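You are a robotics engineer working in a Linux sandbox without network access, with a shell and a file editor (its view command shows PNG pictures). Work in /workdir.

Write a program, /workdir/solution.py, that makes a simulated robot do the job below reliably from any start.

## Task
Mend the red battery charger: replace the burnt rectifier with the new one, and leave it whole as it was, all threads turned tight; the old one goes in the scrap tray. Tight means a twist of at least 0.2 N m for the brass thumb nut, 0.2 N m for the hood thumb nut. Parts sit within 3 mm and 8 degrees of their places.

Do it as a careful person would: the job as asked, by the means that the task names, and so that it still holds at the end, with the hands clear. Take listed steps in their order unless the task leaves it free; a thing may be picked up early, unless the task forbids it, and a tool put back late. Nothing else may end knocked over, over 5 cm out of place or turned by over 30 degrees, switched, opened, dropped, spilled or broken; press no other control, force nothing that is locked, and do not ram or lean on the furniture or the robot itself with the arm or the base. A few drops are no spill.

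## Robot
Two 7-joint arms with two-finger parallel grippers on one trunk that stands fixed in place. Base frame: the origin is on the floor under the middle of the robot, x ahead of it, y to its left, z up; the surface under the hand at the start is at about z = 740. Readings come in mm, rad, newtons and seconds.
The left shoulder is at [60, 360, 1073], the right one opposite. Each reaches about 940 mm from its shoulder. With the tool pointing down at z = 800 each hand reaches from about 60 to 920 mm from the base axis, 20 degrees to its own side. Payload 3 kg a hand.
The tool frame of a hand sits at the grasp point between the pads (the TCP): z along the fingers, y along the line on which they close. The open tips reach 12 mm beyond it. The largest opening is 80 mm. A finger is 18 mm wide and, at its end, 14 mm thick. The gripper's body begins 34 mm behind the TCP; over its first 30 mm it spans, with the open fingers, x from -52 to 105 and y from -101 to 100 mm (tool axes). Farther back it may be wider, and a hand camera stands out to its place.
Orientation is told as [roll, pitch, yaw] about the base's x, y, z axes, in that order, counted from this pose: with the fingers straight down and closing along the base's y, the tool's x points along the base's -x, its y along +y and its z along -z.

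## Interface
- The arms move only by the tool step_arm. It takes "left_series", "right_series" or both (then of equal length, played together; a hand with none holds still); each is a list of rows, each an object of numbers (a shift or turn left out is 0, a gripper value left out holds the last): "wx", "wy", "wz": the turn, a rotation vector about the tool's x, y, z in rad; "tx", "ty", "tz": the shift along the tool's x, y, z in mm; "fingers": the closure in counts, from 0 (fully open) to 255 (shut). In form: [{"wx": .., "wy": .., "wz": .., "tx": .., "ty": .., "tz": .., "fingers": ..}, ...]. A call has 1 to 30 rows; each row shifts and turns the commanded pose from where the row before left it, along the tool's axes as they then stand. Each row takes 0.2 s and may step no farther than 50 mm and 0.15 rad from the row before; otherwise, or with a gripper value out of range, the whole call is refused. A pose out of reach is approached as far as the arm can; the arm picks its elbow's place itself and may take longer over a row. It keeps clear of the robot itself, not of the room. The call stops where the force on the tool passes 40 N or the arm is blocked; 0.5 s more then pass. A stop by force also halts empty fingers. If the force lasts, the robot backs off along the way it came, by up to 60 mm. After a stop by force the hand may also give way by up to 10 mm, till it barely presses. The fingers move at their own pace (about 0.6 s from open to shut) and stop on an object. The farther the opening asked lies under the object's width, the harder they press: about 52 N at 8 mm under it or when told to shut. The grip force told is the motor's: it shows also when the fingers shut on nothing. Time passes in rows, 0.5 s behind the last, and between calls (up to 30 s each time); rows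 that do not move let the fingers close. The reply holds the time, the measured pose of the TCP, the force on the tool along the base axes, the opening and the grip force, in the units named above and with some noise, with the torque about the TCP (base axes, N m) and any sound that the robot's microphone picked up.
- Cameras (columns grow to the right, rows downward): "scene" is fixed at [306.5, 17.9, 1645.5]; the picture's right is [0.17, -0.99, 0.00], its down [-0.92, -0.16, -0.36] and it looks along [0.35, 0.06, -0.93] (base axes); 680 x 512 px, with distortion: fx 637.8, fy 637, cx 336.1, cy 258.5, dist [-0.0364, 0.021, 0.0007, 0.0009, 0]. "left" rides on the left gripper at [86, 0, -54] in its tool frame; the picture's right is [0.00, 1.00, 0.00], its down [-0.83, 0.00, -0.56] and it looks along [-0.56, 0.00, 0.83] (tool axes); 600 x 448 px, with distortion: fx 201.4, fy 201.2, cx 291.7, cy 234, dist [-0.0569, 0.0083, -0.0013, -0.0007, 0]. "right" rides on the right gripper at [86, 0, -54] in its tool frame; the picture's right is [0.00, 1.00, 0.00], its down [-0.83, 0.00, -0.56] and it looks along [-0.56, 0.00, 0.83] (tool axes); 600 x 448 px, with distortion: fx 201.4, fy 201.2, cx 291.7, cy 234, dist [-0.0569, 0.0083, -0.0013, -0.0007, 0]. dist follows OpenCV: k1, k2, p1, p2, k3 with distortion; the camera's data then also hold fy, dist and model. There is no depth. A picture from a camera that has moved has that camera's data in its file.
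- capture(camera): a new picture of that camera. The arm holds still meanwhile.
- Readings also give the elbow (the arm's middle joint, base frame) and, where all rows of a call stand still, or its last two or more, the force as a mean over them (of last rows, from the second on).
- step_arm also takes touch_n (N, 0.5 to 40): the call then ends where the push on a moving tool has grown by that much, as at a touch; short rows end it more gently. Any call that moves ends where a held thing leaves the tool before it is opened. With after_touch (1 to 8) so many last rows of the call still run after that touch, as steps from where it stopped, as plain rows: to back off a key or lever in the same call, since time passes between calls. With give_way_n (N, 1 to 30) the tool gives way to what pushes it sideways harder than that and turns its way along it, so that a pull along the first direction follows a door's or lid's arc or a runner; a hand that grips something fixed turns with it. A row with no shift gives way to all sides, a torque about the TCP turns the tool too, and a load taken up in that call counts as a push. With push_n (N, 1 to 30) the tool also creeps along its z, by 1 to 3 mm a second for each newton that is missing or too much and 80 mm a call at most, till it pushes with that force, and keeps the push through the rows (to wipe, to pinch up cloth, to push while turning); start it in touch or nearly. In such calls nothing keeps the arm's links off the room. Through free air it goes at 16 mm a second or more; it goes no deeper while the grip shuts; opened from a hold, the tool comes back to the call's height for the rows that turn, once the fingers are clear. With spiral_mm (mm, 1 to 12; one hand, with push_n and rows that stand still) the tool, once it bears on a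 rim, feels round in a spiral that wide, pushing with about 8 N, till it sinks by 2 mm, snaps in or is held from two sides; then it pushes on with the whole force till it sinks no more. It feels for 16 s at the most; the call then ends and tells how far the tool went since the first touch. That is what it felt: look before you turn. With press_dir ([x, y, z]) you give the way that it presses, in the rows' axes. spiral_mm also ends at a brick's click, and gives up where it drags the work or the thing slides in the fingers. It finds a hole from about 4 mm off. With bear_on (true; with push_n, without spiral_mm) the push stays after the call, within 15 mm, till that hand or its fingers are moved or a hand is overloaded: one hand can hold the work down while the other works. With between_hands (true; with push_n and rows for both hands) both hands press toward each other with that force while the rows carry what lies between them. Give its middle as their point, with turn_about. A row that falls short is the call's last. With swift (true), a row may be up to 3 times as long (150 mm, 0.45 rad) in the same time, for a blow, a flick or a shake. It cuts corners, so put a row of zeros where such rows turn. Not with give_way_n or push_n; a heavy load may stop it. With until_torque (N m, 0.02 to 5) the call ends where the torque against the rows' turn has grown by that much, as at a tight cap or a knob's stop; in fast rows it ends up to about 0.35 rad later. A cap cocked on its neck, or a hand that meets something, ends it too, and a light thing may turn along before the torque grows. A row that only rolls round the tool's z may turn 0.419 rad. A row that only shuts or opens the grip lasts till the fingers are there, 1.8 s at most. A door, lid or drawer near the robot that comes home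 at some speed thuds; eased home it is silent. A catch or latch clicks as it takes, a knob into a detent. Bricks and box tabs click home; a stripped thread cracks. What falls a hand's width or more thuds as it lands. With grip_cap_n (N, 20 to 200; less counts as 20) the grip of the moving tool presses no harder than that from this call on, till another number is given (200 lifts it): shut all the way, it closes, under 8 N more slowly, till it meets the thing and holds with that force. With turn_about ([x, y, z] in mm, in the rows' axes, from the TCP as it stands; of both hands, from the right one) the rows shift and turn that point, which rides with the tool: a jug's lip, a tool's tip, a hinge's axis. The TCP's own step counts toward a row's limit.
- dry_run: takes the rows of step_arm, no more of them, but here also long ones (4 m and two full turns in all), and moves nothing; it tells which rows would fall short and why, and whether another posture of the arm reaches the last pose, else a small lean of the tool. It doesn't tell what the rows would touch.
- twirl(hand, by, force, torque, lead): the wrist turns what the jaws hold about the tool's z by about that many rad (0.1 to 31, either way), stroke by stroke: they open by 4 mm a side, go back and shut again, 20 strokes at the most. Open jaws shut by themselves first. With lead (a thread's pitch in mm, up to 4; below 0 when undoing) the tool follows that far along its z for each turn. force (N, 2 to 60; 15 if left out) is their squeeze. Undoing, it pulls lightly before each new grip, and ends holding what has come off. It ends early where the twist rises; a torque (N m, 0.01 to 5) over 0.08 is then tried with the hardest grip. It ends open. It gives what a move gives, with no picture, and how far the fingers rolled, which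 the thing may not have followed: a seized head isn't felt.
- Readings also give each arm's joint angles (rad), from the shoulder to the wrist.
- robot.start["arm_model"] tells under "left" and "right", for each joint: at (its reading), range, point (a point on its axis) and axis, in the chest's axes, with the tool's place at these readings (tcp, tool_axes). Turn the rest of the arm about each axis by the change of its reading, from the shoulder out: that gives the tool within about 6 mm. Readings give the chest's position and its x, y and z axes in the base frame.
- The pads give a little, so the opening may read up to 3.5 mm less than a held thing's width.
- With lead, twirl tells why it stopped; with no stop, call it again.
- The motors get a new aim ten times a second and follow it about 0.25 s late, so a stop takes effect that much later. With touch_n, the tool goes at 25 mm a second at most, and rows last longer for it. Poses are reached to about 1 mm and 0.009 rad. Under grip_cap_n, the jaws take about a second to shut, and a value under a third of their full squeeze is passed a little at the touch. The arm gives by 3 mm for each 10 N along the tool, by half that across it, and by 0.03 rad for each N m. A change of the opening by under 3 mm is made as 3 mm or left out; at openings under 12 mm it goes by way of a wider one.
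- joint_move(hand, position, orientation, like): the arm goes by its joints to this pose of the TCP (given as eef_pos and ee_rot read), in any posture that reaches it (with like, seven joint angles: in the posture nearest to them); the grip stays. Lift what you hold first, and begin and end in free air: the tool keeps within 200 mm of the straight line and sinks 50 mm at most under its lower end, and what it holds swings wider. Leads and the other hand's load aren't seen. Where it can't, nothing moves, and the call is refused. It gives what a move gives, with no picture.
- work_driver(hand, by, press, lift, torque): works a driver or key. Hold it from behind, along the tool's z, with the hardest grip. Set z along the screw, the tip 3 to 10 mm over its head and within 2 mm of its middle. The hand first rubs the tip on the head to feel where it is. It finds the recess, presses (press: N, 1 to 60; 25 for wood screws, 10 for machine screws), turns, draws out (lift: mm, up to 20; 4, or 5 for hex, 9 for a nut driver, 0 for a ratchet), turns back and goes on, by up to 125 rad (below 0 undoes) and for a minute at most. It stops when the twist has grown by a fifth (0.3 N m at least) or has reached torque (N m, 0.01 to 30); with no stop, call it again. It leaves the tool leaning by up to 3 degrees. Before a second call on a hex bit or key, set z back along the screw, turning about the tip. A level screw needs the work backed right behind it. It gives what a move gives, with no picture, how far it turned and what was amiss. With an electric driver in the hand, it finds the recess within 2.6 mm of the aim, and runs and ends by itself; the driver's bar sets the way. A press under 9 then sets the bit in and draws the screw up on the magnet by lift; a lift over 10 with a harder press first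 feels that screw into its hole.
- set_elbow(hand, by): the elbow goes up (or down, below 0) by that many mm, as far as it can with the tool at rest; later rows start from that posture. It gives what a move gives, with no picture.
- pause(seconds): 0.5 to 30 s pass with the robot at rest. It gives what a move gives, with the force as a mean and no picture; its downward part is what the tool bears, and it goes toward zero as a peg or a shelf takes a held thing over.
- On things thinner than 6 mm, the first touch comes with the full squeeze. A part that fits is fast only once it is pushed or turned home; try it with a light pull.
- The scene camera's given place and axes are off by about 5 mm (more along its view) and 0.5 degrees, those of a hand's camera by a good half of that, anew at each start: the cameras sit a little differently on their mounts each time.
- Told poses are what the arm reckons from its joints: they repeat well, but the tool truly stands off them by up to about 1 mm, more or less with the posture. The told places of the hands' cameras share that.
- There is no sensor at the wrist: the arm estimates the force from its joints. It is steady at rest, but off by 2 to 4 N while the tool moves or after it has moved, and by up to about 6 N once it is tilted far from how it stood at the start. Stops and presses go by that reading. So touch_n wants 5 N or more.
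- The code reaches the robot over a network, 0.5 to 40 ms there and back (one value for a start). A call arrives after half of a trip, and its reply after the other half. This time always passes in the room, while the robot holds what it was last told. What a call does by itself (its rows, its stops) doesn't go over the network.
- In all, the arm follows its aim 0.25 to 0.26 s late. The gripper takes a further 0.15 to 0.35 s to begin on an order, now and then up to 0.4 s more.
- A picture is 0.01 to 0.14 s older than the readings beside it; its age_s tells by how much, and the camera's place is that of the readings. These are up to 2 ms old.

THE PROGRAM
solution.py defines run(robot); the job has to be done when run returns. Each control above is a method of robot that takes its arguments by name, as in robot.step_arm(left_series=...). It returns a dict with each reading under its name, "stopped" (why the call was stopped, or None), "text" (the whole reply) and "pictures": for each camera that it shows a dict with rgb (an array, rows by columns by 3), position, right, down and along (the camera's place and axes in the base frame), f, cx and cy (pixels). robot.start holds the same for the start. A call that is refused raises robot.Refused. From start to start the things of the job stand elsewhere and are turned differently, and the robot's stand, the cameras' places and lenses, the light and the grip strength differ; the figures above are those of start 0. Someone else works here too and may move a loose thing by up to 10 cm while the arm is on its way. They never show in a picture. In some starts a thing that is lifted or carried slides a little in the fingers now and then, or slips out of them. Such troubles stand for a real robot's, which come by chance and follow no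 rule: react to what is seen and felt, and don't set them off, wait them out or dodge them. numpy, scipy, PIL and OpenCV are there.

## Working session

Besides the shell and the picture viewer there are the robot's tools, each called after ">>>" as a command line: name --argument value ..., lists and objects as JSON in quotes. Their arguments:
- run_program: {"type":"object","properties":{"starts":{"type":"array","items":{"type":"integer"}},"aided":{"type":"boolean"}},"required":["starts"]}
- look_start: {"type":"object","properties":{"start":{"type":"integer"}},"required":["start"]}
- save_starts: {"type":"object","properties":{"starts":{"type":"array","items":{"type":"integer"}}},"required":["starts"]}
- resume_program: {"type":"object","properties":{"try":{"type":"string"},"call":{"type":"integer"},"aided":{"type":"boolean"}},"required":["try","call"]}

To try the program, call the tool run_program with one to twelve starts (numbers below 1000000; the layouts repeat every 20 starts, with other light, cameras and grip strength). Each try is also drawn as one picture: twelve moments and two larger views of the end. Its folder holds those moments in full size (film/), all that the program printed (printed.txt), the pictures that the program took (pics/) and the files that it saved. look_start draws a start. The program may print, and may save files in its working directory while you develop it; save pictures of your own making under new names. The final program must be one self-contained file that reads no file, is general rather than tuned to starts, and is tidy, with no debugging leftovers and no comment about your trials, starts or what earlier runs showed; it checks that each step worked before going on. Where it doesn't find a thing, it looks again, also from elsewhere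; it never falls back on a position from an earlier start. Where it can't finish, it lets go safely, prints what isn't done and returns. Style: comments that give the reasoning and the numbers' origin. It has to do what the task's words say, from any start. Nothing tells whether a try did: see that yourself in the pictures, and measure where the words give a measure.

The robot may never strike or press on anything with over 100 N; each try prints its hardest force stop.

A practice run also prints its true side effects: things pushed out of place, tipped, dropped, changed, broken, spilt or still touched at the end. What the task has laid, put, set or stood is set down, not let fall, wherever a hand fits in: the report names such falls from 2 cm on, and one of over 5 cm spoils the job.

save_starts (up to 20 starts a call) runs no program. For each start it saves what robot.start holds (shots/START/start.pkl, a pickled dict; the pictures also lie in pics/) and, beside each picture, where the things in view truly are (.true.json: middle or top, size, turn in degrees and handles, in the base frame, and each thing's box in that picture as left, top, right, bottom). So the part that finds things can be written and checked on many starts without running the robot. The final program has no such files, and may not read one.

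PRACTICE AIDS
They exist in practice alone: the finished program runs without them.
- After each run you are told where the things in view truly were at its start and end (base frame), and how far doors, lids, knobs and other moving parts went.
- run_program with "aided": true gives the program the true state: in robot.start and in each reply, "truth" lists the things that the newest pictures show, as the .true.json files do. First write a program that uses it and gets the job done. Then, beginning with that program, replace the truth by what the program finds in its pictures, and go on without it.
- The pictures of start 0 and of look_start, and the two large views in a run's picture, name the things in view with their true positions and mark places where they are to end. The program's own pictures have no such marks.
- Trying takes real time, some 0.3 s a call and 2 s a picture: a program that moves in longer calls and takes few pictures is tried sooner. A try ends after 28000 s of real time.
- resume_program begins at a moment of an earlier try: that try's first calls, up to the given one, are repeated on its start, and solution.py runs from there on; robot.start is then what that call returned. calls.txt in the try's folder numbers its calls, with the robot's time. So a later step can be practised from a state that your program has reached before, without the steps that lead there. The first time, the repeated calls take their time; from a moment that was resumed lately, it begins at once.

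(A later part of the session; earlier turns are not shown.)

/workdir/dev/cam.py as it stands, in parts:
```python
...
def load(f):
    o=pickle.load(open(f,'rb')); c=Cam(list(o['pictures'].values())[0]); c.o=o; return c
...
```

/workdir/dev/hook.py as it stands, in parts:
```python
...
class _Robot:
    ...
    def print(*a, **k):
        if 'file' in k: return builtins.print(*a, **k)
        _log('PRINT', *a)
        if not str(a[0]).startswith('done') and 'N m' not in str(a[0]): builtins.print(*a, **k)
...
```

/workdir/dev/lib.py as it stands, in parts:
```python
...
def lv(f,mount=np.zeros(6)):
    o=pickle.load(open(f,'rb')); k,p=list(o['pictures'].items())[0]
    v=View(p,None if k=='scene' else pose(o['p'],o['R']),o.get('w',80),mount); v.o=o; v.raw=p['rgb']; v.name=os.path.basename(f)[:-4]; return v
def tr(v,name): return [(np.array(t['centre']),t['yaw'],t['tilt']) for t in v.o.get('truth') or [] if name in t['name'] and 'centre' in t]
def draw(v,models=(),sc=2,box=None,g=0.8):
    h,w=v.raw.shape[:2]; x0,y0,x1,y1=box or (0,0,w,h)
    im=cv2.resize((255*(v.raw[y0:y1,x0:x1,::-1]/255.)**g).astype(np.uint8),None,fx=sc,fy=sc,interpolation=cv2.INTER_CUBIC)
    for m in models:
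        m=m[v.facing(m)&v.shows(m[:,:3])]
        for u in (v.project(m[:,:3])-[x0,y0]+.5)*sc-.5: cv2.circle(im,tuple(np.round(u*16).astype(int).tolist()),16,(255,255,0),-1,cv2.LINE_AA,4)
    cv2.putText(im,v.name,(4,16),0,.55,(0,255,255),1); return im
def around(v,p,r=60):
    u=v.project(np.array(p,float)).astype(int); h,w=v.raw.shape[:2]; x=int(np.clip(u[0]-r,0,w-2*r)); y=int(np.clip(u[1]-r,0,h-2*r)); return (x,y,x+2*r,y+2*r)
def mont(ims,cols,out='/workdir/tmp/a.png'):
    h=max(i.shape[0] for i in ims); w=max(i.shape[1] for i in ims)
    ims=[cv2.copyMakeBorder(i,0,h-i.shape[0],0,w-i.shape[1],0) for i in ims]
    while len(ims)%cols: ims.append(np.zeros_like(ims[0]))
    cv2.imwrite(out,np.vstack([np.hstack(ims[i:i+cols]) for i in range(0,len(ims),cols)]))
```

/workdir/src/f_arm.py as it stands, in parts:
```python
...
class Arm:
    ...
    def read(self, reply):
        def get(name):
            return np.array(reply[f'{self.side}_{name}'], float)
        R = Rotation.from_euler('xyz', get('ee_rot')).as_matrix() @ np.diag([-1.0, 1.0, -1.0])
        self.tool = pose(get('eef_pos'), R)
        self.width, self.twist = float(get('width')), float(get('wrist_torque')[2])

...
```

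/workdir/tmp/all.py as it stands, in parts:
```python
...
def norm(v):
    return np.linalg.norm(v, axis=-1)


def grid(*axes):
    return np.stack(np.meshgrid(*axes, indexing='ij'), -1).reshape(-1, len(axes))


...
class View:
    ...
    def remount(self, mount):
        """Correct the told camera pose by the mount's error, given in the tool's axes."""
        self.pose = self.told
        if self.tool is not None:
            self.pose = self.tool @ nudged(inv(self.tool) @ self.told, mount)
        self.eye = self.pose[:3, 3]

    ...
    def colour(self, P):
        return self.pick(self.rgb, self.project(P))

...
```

```bash
cd /workdir; for s in 30 31 32 34; do echo $s; grep -A12 slipped runs/020_start$s/log.txt | grep LOOK | head -1 | cut -c1-300; grep -A40 slipped runs/020_start$s/log.txt | grep recogn | head -3; done; cat > dev/t7.py <<'E'
exec(open('/workdir/dev/lib.py').read())
ims=[]
for f,name in [('020_start24/v0042','hood thumb'),('020_start33/v0042','hood thumb'),('020_start35/v0401','hood thumb'),('020_start35/v0398','hood thumb'),('020_start35/v0386','hood thumb')]:
    v=lv(f'runs/{f}.pkl'); v.remount(v.o['mount']); c=min(tr(v,name),key=lambda t:norm(t[0]-v.o['p']))[0]
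    print(f,c,v.colour(c+[0,0,7]+grid((-6,6),(-6,6),(0,))).round())
    ims.append(draw(v,[],4,around(v,c,50)))
for s,name in [(30,'hood thumb'),(32,'new rect'),(34,'new rect')]:
    f=sorted(glob.glob(f'runs/020_start{s}/v*.pkl'))[-1]; v=lv(f); v.remount(v.o['mount']); c=min(tr(v,name),key=lambda t:t[0][1])[0]
    ims.append(draw(v,[],4,around(v,c,50)))
mont(ims,4)
E
python dev/t7.py
```

```text
30
[ 129  276.1] LOOK v0129 new 673,-165,762 y0 t0 | hood 623,20,816 y0 t0 | hood nut 463,91,747 y-7 t0 | hood nut 450,-83,752 y149 t90 | scrap tray 571,-165,759 y0 t0 | chassis 617,20,801 y0 t0 | repair board 623,0,750 y0 t0
[ 131  277.2] < recognise hood nut = ([ 596.7 -201.7  760. ] y-0.0 t0.0, 0.19) 
[ 137  285.8] < recognise hood nut = ([447.8 -81.1 747. ] y-0.0 t0.0, 0.29) 
[ 137  285.8] < recognise hood nut = ([ 596.6 -200.4  760. ] y-0.0 t0.0, 0.19) 
31
[ 376  663.5] LOOK v0376 new 623,-15,790 y1 t0 | heat sink 623,-15,810 y0 t0 | hood 377,20,797 y-8 t0 | brass nut 623,-15,827 y-62 t0 | hood nut 463,90,747 y-3 t0 | hood nut 464,-90,747 y258 t0 | chassis 617,21,801 y0 t0 | scrap tray 571,-164,759 y0 t0 | repair board 623,1,750 y0 t0
[ 378  664.4] < recognise hood = ([377.2  20.7 821. ] y172.5 t0.0, 0.70) 
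[ 378  664.4] < recognise hood = ([388.2 105.6 821. ] y-7.4 t0.0, 0.20) 
[ 378  664.4] < recognise hood = ([366.4 -61.6 821. ] y172.6 t0.0, 0.15) 
32
[ 268  495.1] LOOK v0268 new 625,-84,759 y-3 t180 | heat sink 463,-138,749 y0 t0 | hood 363,121,797 y0 t0 | brass nut 473,-80,747 y166 t0 | hood nut 463,141,747 y-2 t0 | hood nut 453,0,747 y167 t0 | burnt 564,-115,763 y1 t0 | scrap tray 566,-115,759 y2 t0 | chassis 617,69,801 y0 t0 | repair board 62
[ 270  496.0] < recognise new rectifier = ([620.7 -84.8 765. ] y2.1 t0.0, 0.43) 
[ 270  496.0] < recognise new rectifier = ([583.1  -7.  771. ] y0.0 t0.0, 0.23) 
[ 270  496.0] < recognise new rectifier = ([619.2  19.8 805. ] y0.1 t0.0, 0.33) 
34
[ 264  492.7] LOOK v0264 new 630,-110,759 y-5 t180 | heat sink 453,-130,749 y1 t0 | hood 362,120,797 y0 t0 | brass nut 474,-80,747 y166 t0 | hood nut 463,139,747 y176 t0 | hood nut 453,1,747 y167 t0 | burnt 569,-115,763 y31 t0 | scrap tray 570,-115,759 y1 t0 | chassis 618,70,801 y0 t0 | repair board
[ 266  493.6] < recognise new rectifier = ([ 596.3 -296.6  755. ] y-0.5 t0.0, 0.25) 
[ 266  493.6] < recognise new rectifier = ([ 630.  -110.9  764. ] y-5.2 t0.0, 0.46) 
[ 266  493.6] < recognise new rectifier = ([586.   -5.2 770. ] y-0.2 t0.0, 0.21) 
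020_start24/v0042 [581. 190. 846.] [[137. 135. 133.]
 [156. 153. 151.]
 [130. 127. 126.]
 [142. 139. 137.]]
020_start33/v0042 [581. 140. 846.] [[114. 116. 122.]
 [123. 124. 133.]
 [ 99. 102. 108.]
 [106. 106. 114.]]
020_start35/v0401 [581.  91. 851.] [[107. 109. 111.]
 [119. 120. 124.]
 [ 99. 100. 103.]
 [102. 103. 106.]]
020_start35/v0398 [581.  91. 851.] [[73. 73. 71.]
 [68. 68. 66.]
 [62. 63. 62.]
 [59. 59. 59.]]
020_start35/v0386 [580.  89. 884.] [[38. 39. 40.]
 [46. 48. 48.]
 [59. 59. 60.]
 [48. 49. 50.]]
```

View /workdir/tmp/a.png

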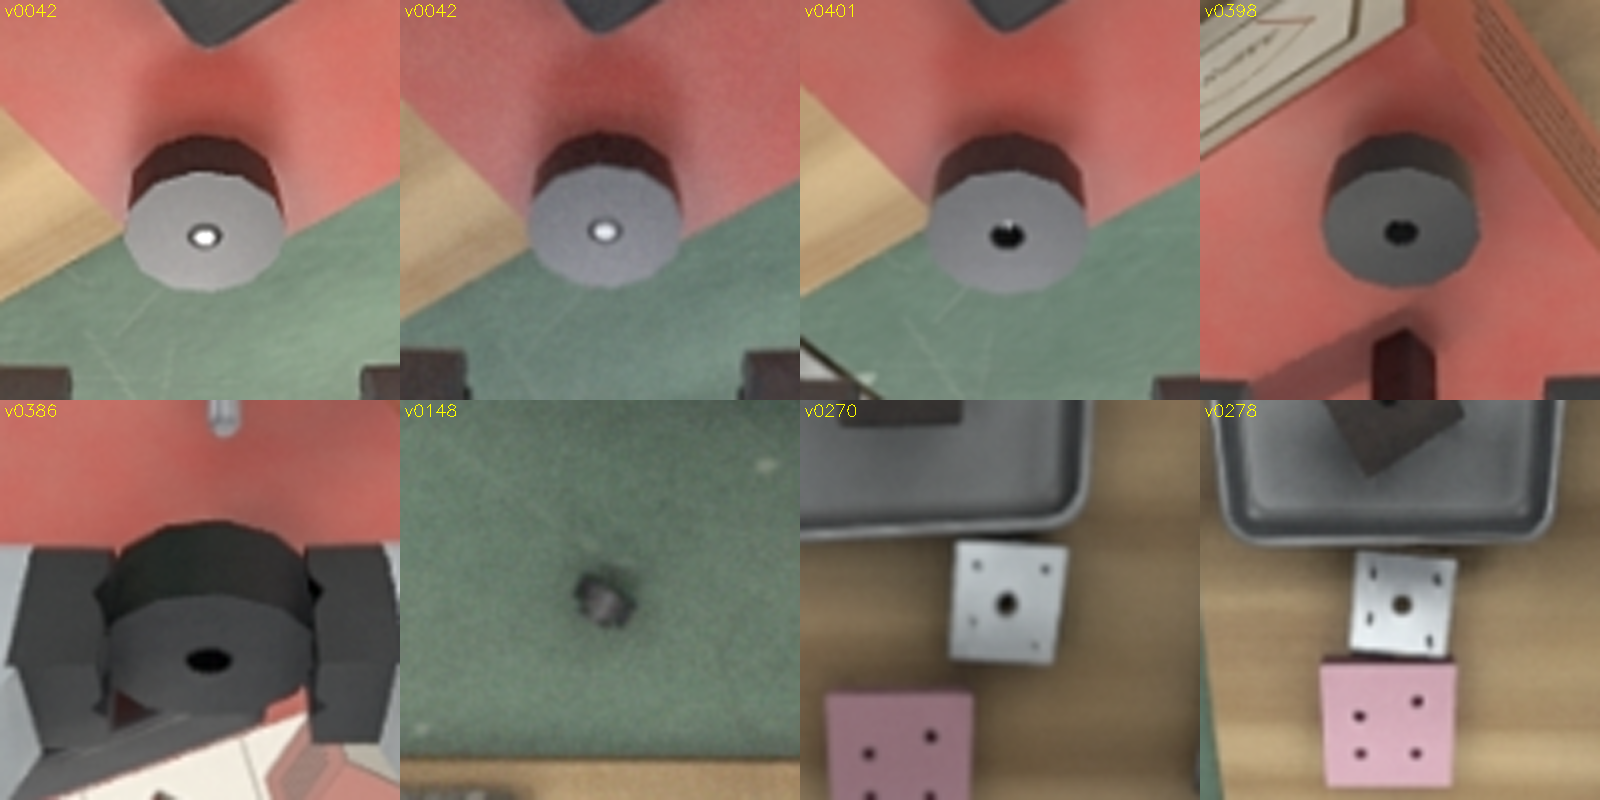

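```bash
cd /workdir; tail -3 runs/020_start22/calls.txt | cut -c1-300; grep 'out of reach' runs/020_start22/log.txt | cut -c100-700; python - <<'E'
import pickle,numpy as np
for i in (0,2):
    s=pickle.load(open(f'shots/{i}/start.pkl','rb'))
    for h in ('left','right'):
        m=s['arm_model'][h]; print(h,{k:np.round(v,2).tolist() for k,v in m.items()} if i==0 else np.round(m['range'],2).tolist())
E
grep -l 'out of reach' runs/0[12]*/log.txt; ls runs/00[2-9]*/ | head -40
```

```text
260 487.2 s step_arm
261 488.5 s step_arm
262 489.6 s step_arm
.2 j7 -0.546  ['right hand out of reach, approached as far as the arm can: row 2 (row 2: joint 1 at its end (1 is at the shoulder); short by 21.0 mm and 0.0 rad)']
runs/020_start22/log.txt
runs/002_start0/:
calls.txt
film
film.png
n1_above.pkl
n1_at.pkl
n1_t1.pkl
n1_t2.pkl
n1_t3.pkl
n1_t4.pkl
n1_up.pkl
over.pkl
pics
printed.txt
solution.py

runs/003_start0/:
calls.txt
film
film.png
pics
printed.txt
solution.py
t0.pkl
t1.pkl
t2.pkl
u0.pkl
u1.pkl
u2.pkl

runs/004_start0/:
calls.txt
film
film.png
pics
printed.txt
solution.py
t0.pkl
t1.pkl
t10.pklTraceback (most recent call last):
  File "<stdin>", line 5, in <module>
    return _wrapfunc(a, 'round', decimals=decimals, out=out)
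    return _wrapit(obj, method, *args, **kwds)
    result = getattr(arr, method)(*args, **kwds)
numpy._core._exceptions._UFuncOutputCastingError: Cannot cast ufunc 'multiply' output from dtype('float64') to dtype('bool') with casting rule 'same_kind'
```

```bash
cd /workdir && ls && wc -l src/*.py && cat build.py && cat dev/hook.py && cat dev/sl.sh && cat dev/lib.py
```

```text
build.py
dev
lst.py
mm.py
mont.py
pics
runs
shots
solution.py
src
start0
tmp
   65 src/a_head.py
   43 src/b_shapes.py
  148 src/c_view.py
   84 src/d_kit.py
   52 src/e_find.py
  156 src/f_arm.py
  628 src/g_job.py
    8 src/z_run.py
 1184 total
import sys,glob,base64,pickle,argparse
ap=argparse.ArgumentParser(); ap.add_argument('--dev',action='store_true'); ap.add_argument('--ck'); ap.add_argument('--stop',type=int,default=-1); ap.add_argument('--extra'); a=ap.parse_args()
src=''.join(open(f).read() for f in sorted(glob.glob('/workdir/src/[a-z]_*.py')))
if a.dev or a.ck or a.extra:
    r=b''
    if a.ck:
        r=open(a.ck,'rb').read(); st=pickle.loads(r)
        if 'state' in st: st=st['state']; r=pickle.dumps(st)
        print('resume at call',st['_n'])
    src+='\nRESUME=%r\nSTOP_AT=%d\nEXTRA=None\n'%(base64.b64encode(r),a.stop)+open('/workdir/dev/hook.py').read()
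    if a.extra: src+='\n'+open(a.extra).read()
compile(src,'s','exec'); open('/workdir/solution.py','w').write(src)


# ================= development hook
import pickle, base64, time, traceback
np.set_printoptions(precision=1, suppress=True, linewidth=200)
_S = dict(n=0, pic=0, t=0.0, last=None)
_LOG = open('log.txt', 'w')
def _log(*a):
    print('[%4d %6.1f]' % (_S['n'], _S['t']), *a, file=_LOG); _LOG.flush()
def _f(v):
    if isinstance(v, np.ndarray) and v.shape == (4, 4):
        return '%s y%.1f t%.1f' % (v[:3, 3], np.degrees(yaw_of(v)), np.degrees(np.arccos(min(1, abs(v[2, 2])))))
    if isinstance(v, Part): return v.name
    if isinstance(v, Arm): return v.side
    if isinstance(v, View): return 'view'
    if isinstance(v, (tuple, list)): return '(' + ', '.join(_f(x) for x in v) + ')'
    if isinstance(v, (float, np.floating)): return '%.2f' % v
    if callable(v): return getattr(v, '__name__', '?')
    return str(v)
_NAMES = ('nut', 'hood', 'chassis', 'board', 'rect', 'sink', 'tray')
def _truth(o):
    return ' | '.join('%s %s y%d t%d' % (x['name'].replace('thumb ', '').replace('charger ', '').replace(' rectifier', ''), '%d,%d,%d' % tuple(x['centre']), x['yaw'] + 90, x['tilt'])
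                      for x in o.get('truth') or [] if any(k in x['name'] for k in _NAMES) and 'centre' in x)
class _Robot:
    def __init__(s, r): s.r = r; s.start = r.start; s.Refused = r.Refused
    def __getattr__(s, k):
        def call(**kw):
            o = getattr(s.r, k)(**kw); _S['n'] += 1; _S['t'] = o.get('t', _S['t']); _S['last'] = o
            ex = [l for l in o['text'].split('\n') if not l.startswith(('left_', 'right_', 'chest', 't:', 'stopped', 'stops so', 'truth')) and 'joints allow' not in l and l.strip()]
            if k == 'step_arm':
                h = 'left' if 'left_series' in kw else 'right'; rows = kw[h + '_series']
                how = {a: b for a, b in kw.items() if 'series' not in a}
                _log('   .', h[0], len(rows), how or '', o[h + '_eef_pos'], o[h + '_ee_rot'], 'F', o[h + '_ft_force'], 'Tz', o[h + '_wrist_torque'][2], 'w', o[h + '_width'], 'j7', o[h + '_joint angles'][6], 'STOP ' + o['stopped'][:110] if o['stopped'] else '', ex or '')
            return o
        return call
_look = Arm.look
def _look2(self):
    v = _look(self); o = _S['last']; _S['pic'] += 1
    name = 'v%04d' % _S['n']
    pickle.dump(dict(pictures=o['pictures'], truth=o.get('truth'), p=self.tool[:3, 3], R=self.tool[:3, :3], w=self.width, mount=self.mount.copy(), state=_state(_S['job'])), open(name + '.pkl', 'wb'))
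    _log('LOOK', name, _truth(o))
    return v
Arm.look = _look2
def _wrap(cls, name):
    fn = getattr(cls, name)
    def g(self, *a, **k):
        if name in _ENTER: _log('>', name, *[_f(x) for x in a])
        r = fn(self, *a, **k)
        extra = ''
        if name == 'find_charger': extra = _f(self.charger)
        if name == 'find_tray': extra = _f(self.tray)
        if name == 'check_grip': extra = _f(a[0].grip) + ' world ' + _f(self.arm.tool @ a[0].grip)
        if name in ('feel_table', 'calibrate'): extra = 'table %.1f mount %s' % (self.table, self.arm.mount * [1, 1, 1, 1e3, 1e3, 1e3])
        if name not in _ENTER or r is not None: _log('<', name, *[_f(x) for x in a if isinstance(x, Part)], '=', _f(r), extra)
        return r
    g.__name__ = name
    setattr(cls, name, g)
_ENTER = ('bring', 'take', 'search', 'undo', 'tighten', 'mount', 'park', 'scrap', 'set_down')
for _n in _ENTER + ('find_charger', 'find_tray', 'check_grip', 'feel_table', 'calibrate', 'recognise', 'free_spot', 'snug', 'comes_along', 'measure', 'centre_on'):
    if hasattr(Job, _n): _wrap(Job, _n)
def _state(job):
    st = {k: v for k, v in vars(job).items() if isinstance(v, (np.ndarray, float, int, bool, np.floating, type(None)))}
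    st['_arms'] = [{k: v for k, v in vars(a).items() if k not in ('robot', 'load')} for a in job.arms]
    st['_loads'] = [job.parts.index(a.load) if a.load else None for a in job.arms]
    st['_parts'] = [{k: v for k, v in vars(p).items() if k in ('pose', 'grip', 'seated', 'seat', 'strokes')} for p in job.parts]
    st['_arm'] = [job.arms.index(a) if a else None for a in (job.arm, job.worker)]
    st['_strokes'] = {job.parts.index(p): n for p, n in getattr(job, 'strokes', {}).items()}
    st['_n'] = _S['n']
    return st
def _restore(job, st):
    for k, v in st.items():
        if k[0] != '_': setattr(job, k, v)
    for a, d, l in zip(job.arms, st['_arms'], st['_loads']): vars(a).update(d); a.load = None if l is None else job.parts[l]
    for p, d in zip(job.parts, st['_parts']): vars(p).update(d)
    job.arm, job.worker = [None if i is None else job.arms[i] for i in st['_arm']]
_steps = Job.steps
def _steps2(self):
    def w(action):
        def g(*a):
            pickle.dump(_state(self), open('ck%02d.pkl' % self.done, 'wb')); _log('=== STEP', self.done)
            if self.done == STOP_AT: raise Stuck('dev stop')
            return action(*a)
        return g
    return [(n, w(a), *t) for n, a, *t in _steps(self)]
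Job.steps = _steps2
_init = Job.__init__
def _init2(self, robot):
    if RESUME:
        st = pickle.loads(base64.b64decode(RESUME)); _S['n'] = st['_n']
        fake = {'arm_model': {s: {'point': [[60, y, 0]]} for s, y in (('left', 360), ('right', -360))}}
        for s in ('left', 'right'): fake.update({s + '_ee_rot': [0, 0, 0], s + '_eef_pos': [0, 0, 0], s + '_width': 80, s + '_wrist_torque': [0, 0, 0], s + '_ft_force': [0, 0, 0]})
        robot.start = fake
    _init(self, robot); _S['job'] = self
    if RESUME: _restore(self, st)
    if EXTRA: EXTRA(self)
Job.__init__ = _init2
_run = run
def run(robot):
    t0 = time.time()
    import builtins
    global print
    def print(*a, **k):
        if 'file' in k: return builtins.print(*a, **k)
        _log('PRINT', *a)
        if not str(a[0]).startswith('done') and 'N m' not in str(a[0]): builtins.print(*a, **k)
    try: _run(_Robot(robot))
    except Exception: _log(traceback.format_exc()); builtins.print(traceback.format_exc()[-900:])
    print('steps done', _S['job'].done, 'real %.0f s' % (time.time() - t0))
#!/bin/bash
# short log
grep -v '   \. [rl] \|comes_along = False\|PRINT done' $1/log.txt | sed 's/LOOK \(v[0-9]*\).*/LOOK \1/' | cut -c1-150
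import sys,pickle,glob,os
_src=''.join(open(f).read() for f in sorted(glob.glob('/workdir/src/[a-y]_*.py')))
exec(compile(_src,'/workdir/tmp/all.py','exec'))
open('/workdir/tmp/all.py','w').write(_src)
np.set_printoptions(precision=2,suppress=True,linewidth=170)
def lv(f,mount=np.zeros(6)):
    o=pickle.load(open(f,'rb')); k,p=list(o['pictures'].items())[0]
    v=View(p,None if k=='scene' else pose(o['p'],o['R']),o.get('w',80),mount); v.o=o; v.raw=p['rgb']; v.name=os.path.basename(f)[:-4]; return v
def tr(v,name): return [(np.array(t['centre']),t['yaw'],t['tilt']) for t in v.o.get('truth') or [] if name in t['name'] and 'centre' in t]
def draw(v,models=(),sc=2,box=None,g=0.8):
    h,w=v.raw.shape[:2]; x0,y0,x1,y1=box or (0,0,w,h)
    im=cv2.resize((255*(v.raw[y0:y1,x0:x1,::-1]/255.)**g).astype(np.uint8),None,fx=sc,fy=sc,interpolation=cv2.INTER_CUBIC)
    for m in models:
        m=m[v.facing(m)&v.shows(m[:,:3])]
        for u in (v.project(m[:,:3])-[x0,y0]+.5)*sc-.5: cv2.circle(im,tuple(np.round(u*16).astype(int).tolist()),16,(255,255,0),-1,cv2.LINE_AA,4)
    cv2.putText(im,v.name,(4,16),0,.55,(0,255,255),1); return im
def around(v,p,r=60):
    u=v.project(np.array(p,float)).astype(int); h,w=v.raw.shape[:2]; x=int(np.clip(u[0]-r,0,w-2*r)); y=int(np.clip(u[1]-r,0,h-2*r)); return (x,y,x+2*r,y+2*r)
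def mont(ims,cols,out='/workdir/tmp/a.png'):
    h=max(i.shape[0] for i in ims); w=max(i.shape[1] for i in ims)
    ims=[cv2.copyMakeBorder(i,0,h-i.shape[0],0,w-i.shape[1],0) for i in ims]
    while len(ims)%cols: ims.append(np.zeros_like(ims[0]))
    cv2.imwrite(out,np.vstack([np.hstack(ims[i:i+cols]) for i in range(0,len(ims),cols)]))
```

```bash
cd /workdir && cat src/a_head.py src/b_shapes.py src/c_view.py
```

```text
import copy

import cv2
import numpy as np
from scipy.spatial.transform import Rotation

PI = np.pi
UP = np.array([0.0, 0.0, 1.0])


# ---------------------------------------------------------------- poses

def pose(p=(0, 0, 0), R=np.eye(3)):
    T = np.eye(4)
    T[:3, :3], T[:3, 3] = R, p
    return T


def turn(w):
    return Rotation.from_rotvec(w).as_matrix()


def flat(p, yaw=0.0):
    """The pose of an upright thing."""
    return pose(p, turn(UP * yaw))


def down(p, yaw):
    """The pose of a tool that points straight down."""
    return pose(p, turn(UP * yaw) @ np.diag([-1.0, 1.0, -1.0]))


def at(T, P):
    return np.asarray(P, float) @ T[:3, :3].T + T[:3, 3]


def nudged(T, d):
    """T shifted by d[:3] and turned about its own origin by d[3:]."""
    return pose(T[:3, 3] + d[:3], turn(d[3:]) @ T[:3, :3])


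def yaw_of(T):
    """Heading of a thing or tool, read from its y axis."""
    return np.arctan2(-T[0, 1], T[1, 1])


def level(grip):
    """A part's pose in the tool's frame without its lean."""
    tool = down((0, 0, 0), 0)
    return inv(tool) @ flat(at(tool, grip[:3, 3]), yaw_of(tool @ grip))


def wrap(a, period=2 * PI):
    return (a + period / 2) % period - period / 2


def norm(v):
    return np.linalg.norm(v, axis=-1)


def grid(*axes):
    return np.stack(np.meshgrid(*axes, indexing='ij'), -1).reshape(-1, len(axes))


inv = np.linalg.inv


# ---------------------------------------------------------------- edge models
# A model is a table of points on edges: place (3), direction (3), the normals
# of the two faces that meet there (3 + 3), and 1 where the edge shows only as
# an outline (the flank of a cylinder).

def line(a, b, n1=UP, n2=UP, step=3.0, outline=0):
    a, b = np.array(a, float), np.array(b, float)
    n = max(2, int(norm(b - a) / step))
    return np.array([[*(a + (b - a) * (i + 0.5) / n), *((b - a) / norm(b - a)), *n1, *n2, outline]
                     for i in range(n)])


def ring(r, z, face=1, n=12, xy=(0, 0), rim=False):
    """A circle on a top (face 1) or bottom (-1); a rim also shows from the side."""
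    rows = []
    for a in np.arange(n) * 2 * PI / n:
        out = np.array([np.cos(a), np.sin(a), 0])
        rows.append([*(r * out + [*xy, z]), *np.cross(UP, out), *(face * UP), *(out if rim else face * UP), 0])
    return np.array(rows)


def flanks(r, z0, z1, xy=(0, 0), step=4.0):
    ways = [np.array([np.cos(a), np.sin(a), 0]) for a in np.arange(49) * PI / 24]
    return np.vstack([line(r * b + [*xy, z0], r * b + [*xy, z1], a, c, step, 1)
                      for a, b, c in zip(ways[0::2], ways[1::2], ways[2::2])])


def block(lo, hi, step=3.0):
    rows, corner, axes = [], np.array([lo, hi], float), np.eye(3)
    for k in range(3):
        i, j = (k + 1) % 3, (k + 2) % 3
        for s, t in grid((0, 1), (0, 1)):
            base = axes[i] * corner[s, i] + axes[j] * corner[t, j]
            rows.append(line(base + axes[k] * lo[k], base + axes[k] * hi[k],
                             axes[i] * (2 * s - 1), axes[j] * (2 * t - 1), step))
    return np.vstack(rows)


def moved(model, T):
    R = T[:3, :3]
    return np.hstack([at(T, model[:, :3]), *[model[:, i:i + 3] @ R.T for i in (3, 6, 9)], model[:, 12:]])


# ---------------------------------------------------------------- seeing

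class View:
    """One picture with its camera; for a hand's camera also the tool's pose and opening."""

    def __init__(self, pic, tool=None, opening=80.0, mount=np.zeros(6)):
        self.rgb = cv2.GaussianBlur(pic['rgb'].astype(np.float32), (0, 0), 0.6)
        # The root lifts the dark parts, so that black on grey counts like grey on white.
        tone = np.sqrt(self.rgb + 4) * 16
        gx, gy = (cv2.Scharr(tone, cv2.CV_32F, *k, scale=1 / 32) for k in ((1, 0), (0, 1)))
        self.slopes = np.dstack([(gx * gx).sum(2), (gx * gy).sum(2), (gy * gy).sum(2)])
        self.focal = np.array([pic['f'], pic.get('fy', pic['f'])])
        self.centre = np.array([pic['cx'], pic['cy']])
        self.dist = np.array(pic.get('dist', np.zeros(5)), float)
        u, _, v = np.linalg.svd(np.array([pic['right'], pic['down'], pic['along']], float).T)
        self.told = pose(pic['position'], u @ v)
        self.tool, self.opening = tool, opening
        self.remount(mount)

    def remount(self, mount):
        """Correct the told camera pose by the mount's error, given in the tool's axes."""
        self.pose = self.told
        if self.tool is not None:
            self.pose = self.tool @ nudged(inv(self.tool) @ self.told, mount)
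        self.eye = self.pose[:3, 3]

    def from_tool(self):
        """The same view with the tool's frame as the world, for a thing in the hand."""
        view = copy.copy(self)
        view.pose, view.tool = inv(self.tool) @ self.pose, np.eye(4)
        view.eye = view.pose[:3, 3]
        return view

    def project(self, P):
        q = (P - self.eye) @ self.pose[:3, :3]
        x, y = (np.clip(q[..., i] / np.maximum(q[..., 2], 1), -3, 3) for i in (0, 1))
        k1, k2, p1, p2, k3 = self.dist
        r = x * x + y * y
        s = 1 + np.minimum(r, 4) * (k1 + np.minimum(r, 4) * (k2 + np.minimum(r, 4) * k3))
        uv = [x * s + 2 * p1 * x * y + p2 * (r + 2 * x * x), y * s + 2 * p2 * x * y + p1 * (r + 2 * y * y)]
        return np.stack(uv, -1) * self.focal + self.centre

    def shows(self, P):
        """Which points lie in the picture and not behind the gripper."""
        uv = self.project(P)
        ok = np.all((uv > 3) & (uv < np.array(self.rgb.shape[1::-1]) - 4), -1)
        if self.tool is not None:
            eye, q = at(inv(self.tool), self.eye), at(inv(self.tool), P)
            ray = q - eye
            ok &= -ray[..., 0] < 3.2 * ray[..., 2]          # the body fills the picture's foot
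            for x in (10, 0, -10):                           # across the fingers' 18 mm
                s = (x - eye[0]) / np.minimum(ray[..., 0], -1e-6)
                y = np.abs(eye[1] + s * ray[..., 1]) - self.opening / 2
                back = 13 - (eye[2] + s * ray[..., 2])
                ok &= ~((s < 1) & (back > 0) & (y > -1.5) & (y < 16 + back))
        return ok

    def pick(self, image, uv):
        xy = np.asarray(uv, np.float32).reshape(-1, 2)
        padded = np.resize(xy, (-(-len(xy) // 512), 512, 2))
        out = cv2.remap(image, padded, None, cv2.INTER_LINEAR, borderMode=cv2.BORDER_REPLICATE)
        return out.reshape(-1, 3)[:len(xy)].reshape(*np.shape(uv)[:-1], 3)

    def colour(self, P):
        return self.pick(self.rgb, self.project(P))

    def facing(self, model):
        sight = self.eye - model[:, :3]
        sight /= norm(sight)[:, None]
        a, b = ((model[:, i:i + 3] * sight).sum(1) for i in (6, 9))
        return np.where(model[:, 12] > 0, a * b < 0, np.maximum(a, b) > 0.08)

    def across(self, P, along):
        """Where edge points show, and the unit normals of the edge in the picture."""
        uv = self.project(P)
        t = self.project(P + 0.2 * along) - uv
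        return uv, t[..., ::-1] * [1, -1] / (norm(t)[..., None] + 1e-9)

    def sharpness(self, uv, n):
        """How much more the picture changes across the edge than along it, from 0 to 1."""
        xx, xy, yy = np.moveaxis(self.pick(self.slopes, uv), -1, 0)
        cross = np.maximum(xx * n[..., 0] ** 2 + 2 * xy * n[..., 0] * n[..., 1] + yy * n[..., 1] ** 2, 0)
        gain = np.maximum(np.sqrt(cross) - np.sqrt(np.maximum(xx + yy - cross, 0)), 0)
        return gain ** 2 / (gain ** 2 + 6.0 ** 2)            # grain gives slopes of 1 to 3

    def match(self, model, reach):
        """For the visible points of a placed model, the likeliest edge within reach (px)."""
        index = np.flatnonzero(self.facing(model) & self.shows(model[:, :3]))
        uv, n = self.across(model[index, :3], model[index, 3:6])
        steps = np.arange(-reach - 1, reach + 1.01, 0.5)
        if not len(index):
            return index, uv, n, np.zeros(0)
        cut = self.pick(self.rgb, uv[:, None] + steps[:, None] * n[:, None])
        slope, steps = norm(cut[:, 2:] - cut[:, :-2]), steps[1:-1]
        left, mid, right = slope[:, :-2], slope[:, 1:-1], slope[:, 2:]
        merit = np.where((mid >= left) & (mid >= right), np.sqrt(mid), 0) * np.exp(-(steps[1:-1] / reach) ** 2)
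        rows, k = np.arange(len(index)), merit.argmax(1)
        left, mid, right = left[rows, k], mid[rows, k], right[rows, k]
        shift = steps[1:-1][k] + np.clip(0.25 * (right - left) / (2 * mid - left - right + 1e-6), -0.5, 0.5)
        found = uv + shift[:, None] * n
        return index, found, n, self.sharpness(found, n) * (merit[rows, k] > 0)


def solve(views, place, x, leeway, reaches=(4, 3, 2, 2, 1.5, 1.5)):
    """Adjust the numbers x, each loosely held within its leeway, till the model place(x)
    lies on the pictures' edges. Gives x and the share of the visible model that does."""
    x, leeway = np.array(x, float), np.array(leeway, float)
    start, free = x.copy(), np.flatnonzero(leeway)
    for reach in reaches:
        model = place(x)
        matches = [v.match(model, reach) for v in views]

        def misses(x):
            P = place(x)[:, :3]
            return np.concatenate([((v.project(P[i]) - uv) * n).sum(1) for v, (i, uv, n, _) in zip(views, matches)])

        sure = np.concatenate([m[3] for m in matches])
        if len(sure) < 8:
            return x, 0.0
        r = misses(x)
        J = np.stack([(misses(x + 1e-3 * leeway * (np.arange(len(x)) == k)) - r) * 1e3 for k in free], 1)
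        off, step = ((x - start)[free] / leeway[free]), np.zeros(len(free))
        for _ in range(3):
            w = sure / (1 + ((r + J @ step) / (0.3 * reach)) ** 2) ** 2 / 0.5 ** 2
            step = -np.linalg.solve(J.T * w @ J + np.eye(len(free)), J.T * w @ r + off)
        x[free] += step * leeway[free]
    return x, float(np.mean(sure * np.exp(-(misses(x) / 0.8) ** 2)))


def fit(views, model, T, leeway, **how):
    """Refine a thing's pose; leeway is for its shift and its turn along the base's axes."""
    d, score = solve(views, lambda d: moved(model, nudged(T, d)), np.zeros(6), leeway, **how)
    return nudged(T, d), score


def sweep(views, model, T, shifts):
    """How well the model at T, moved by each of the shifts, lies on the pictures' edges."""
    total, count = np.zeros(len(shifts)), np.zeros(len(shifts))
    placed = moved(model, T)
    for v in views:
        seen = placed[v.facing(placed)]
        P = seen[:, :3] + shifts[:, None]
        ok = v.shows(P)
        total += (v.sharpness(*v.across(P, seen[:, 3:6])) * ok).sum(1)
        count += np.maximum(ok.sum(1), 0.6 * len(seen))
    return total / np.maximum(count, 1)
```

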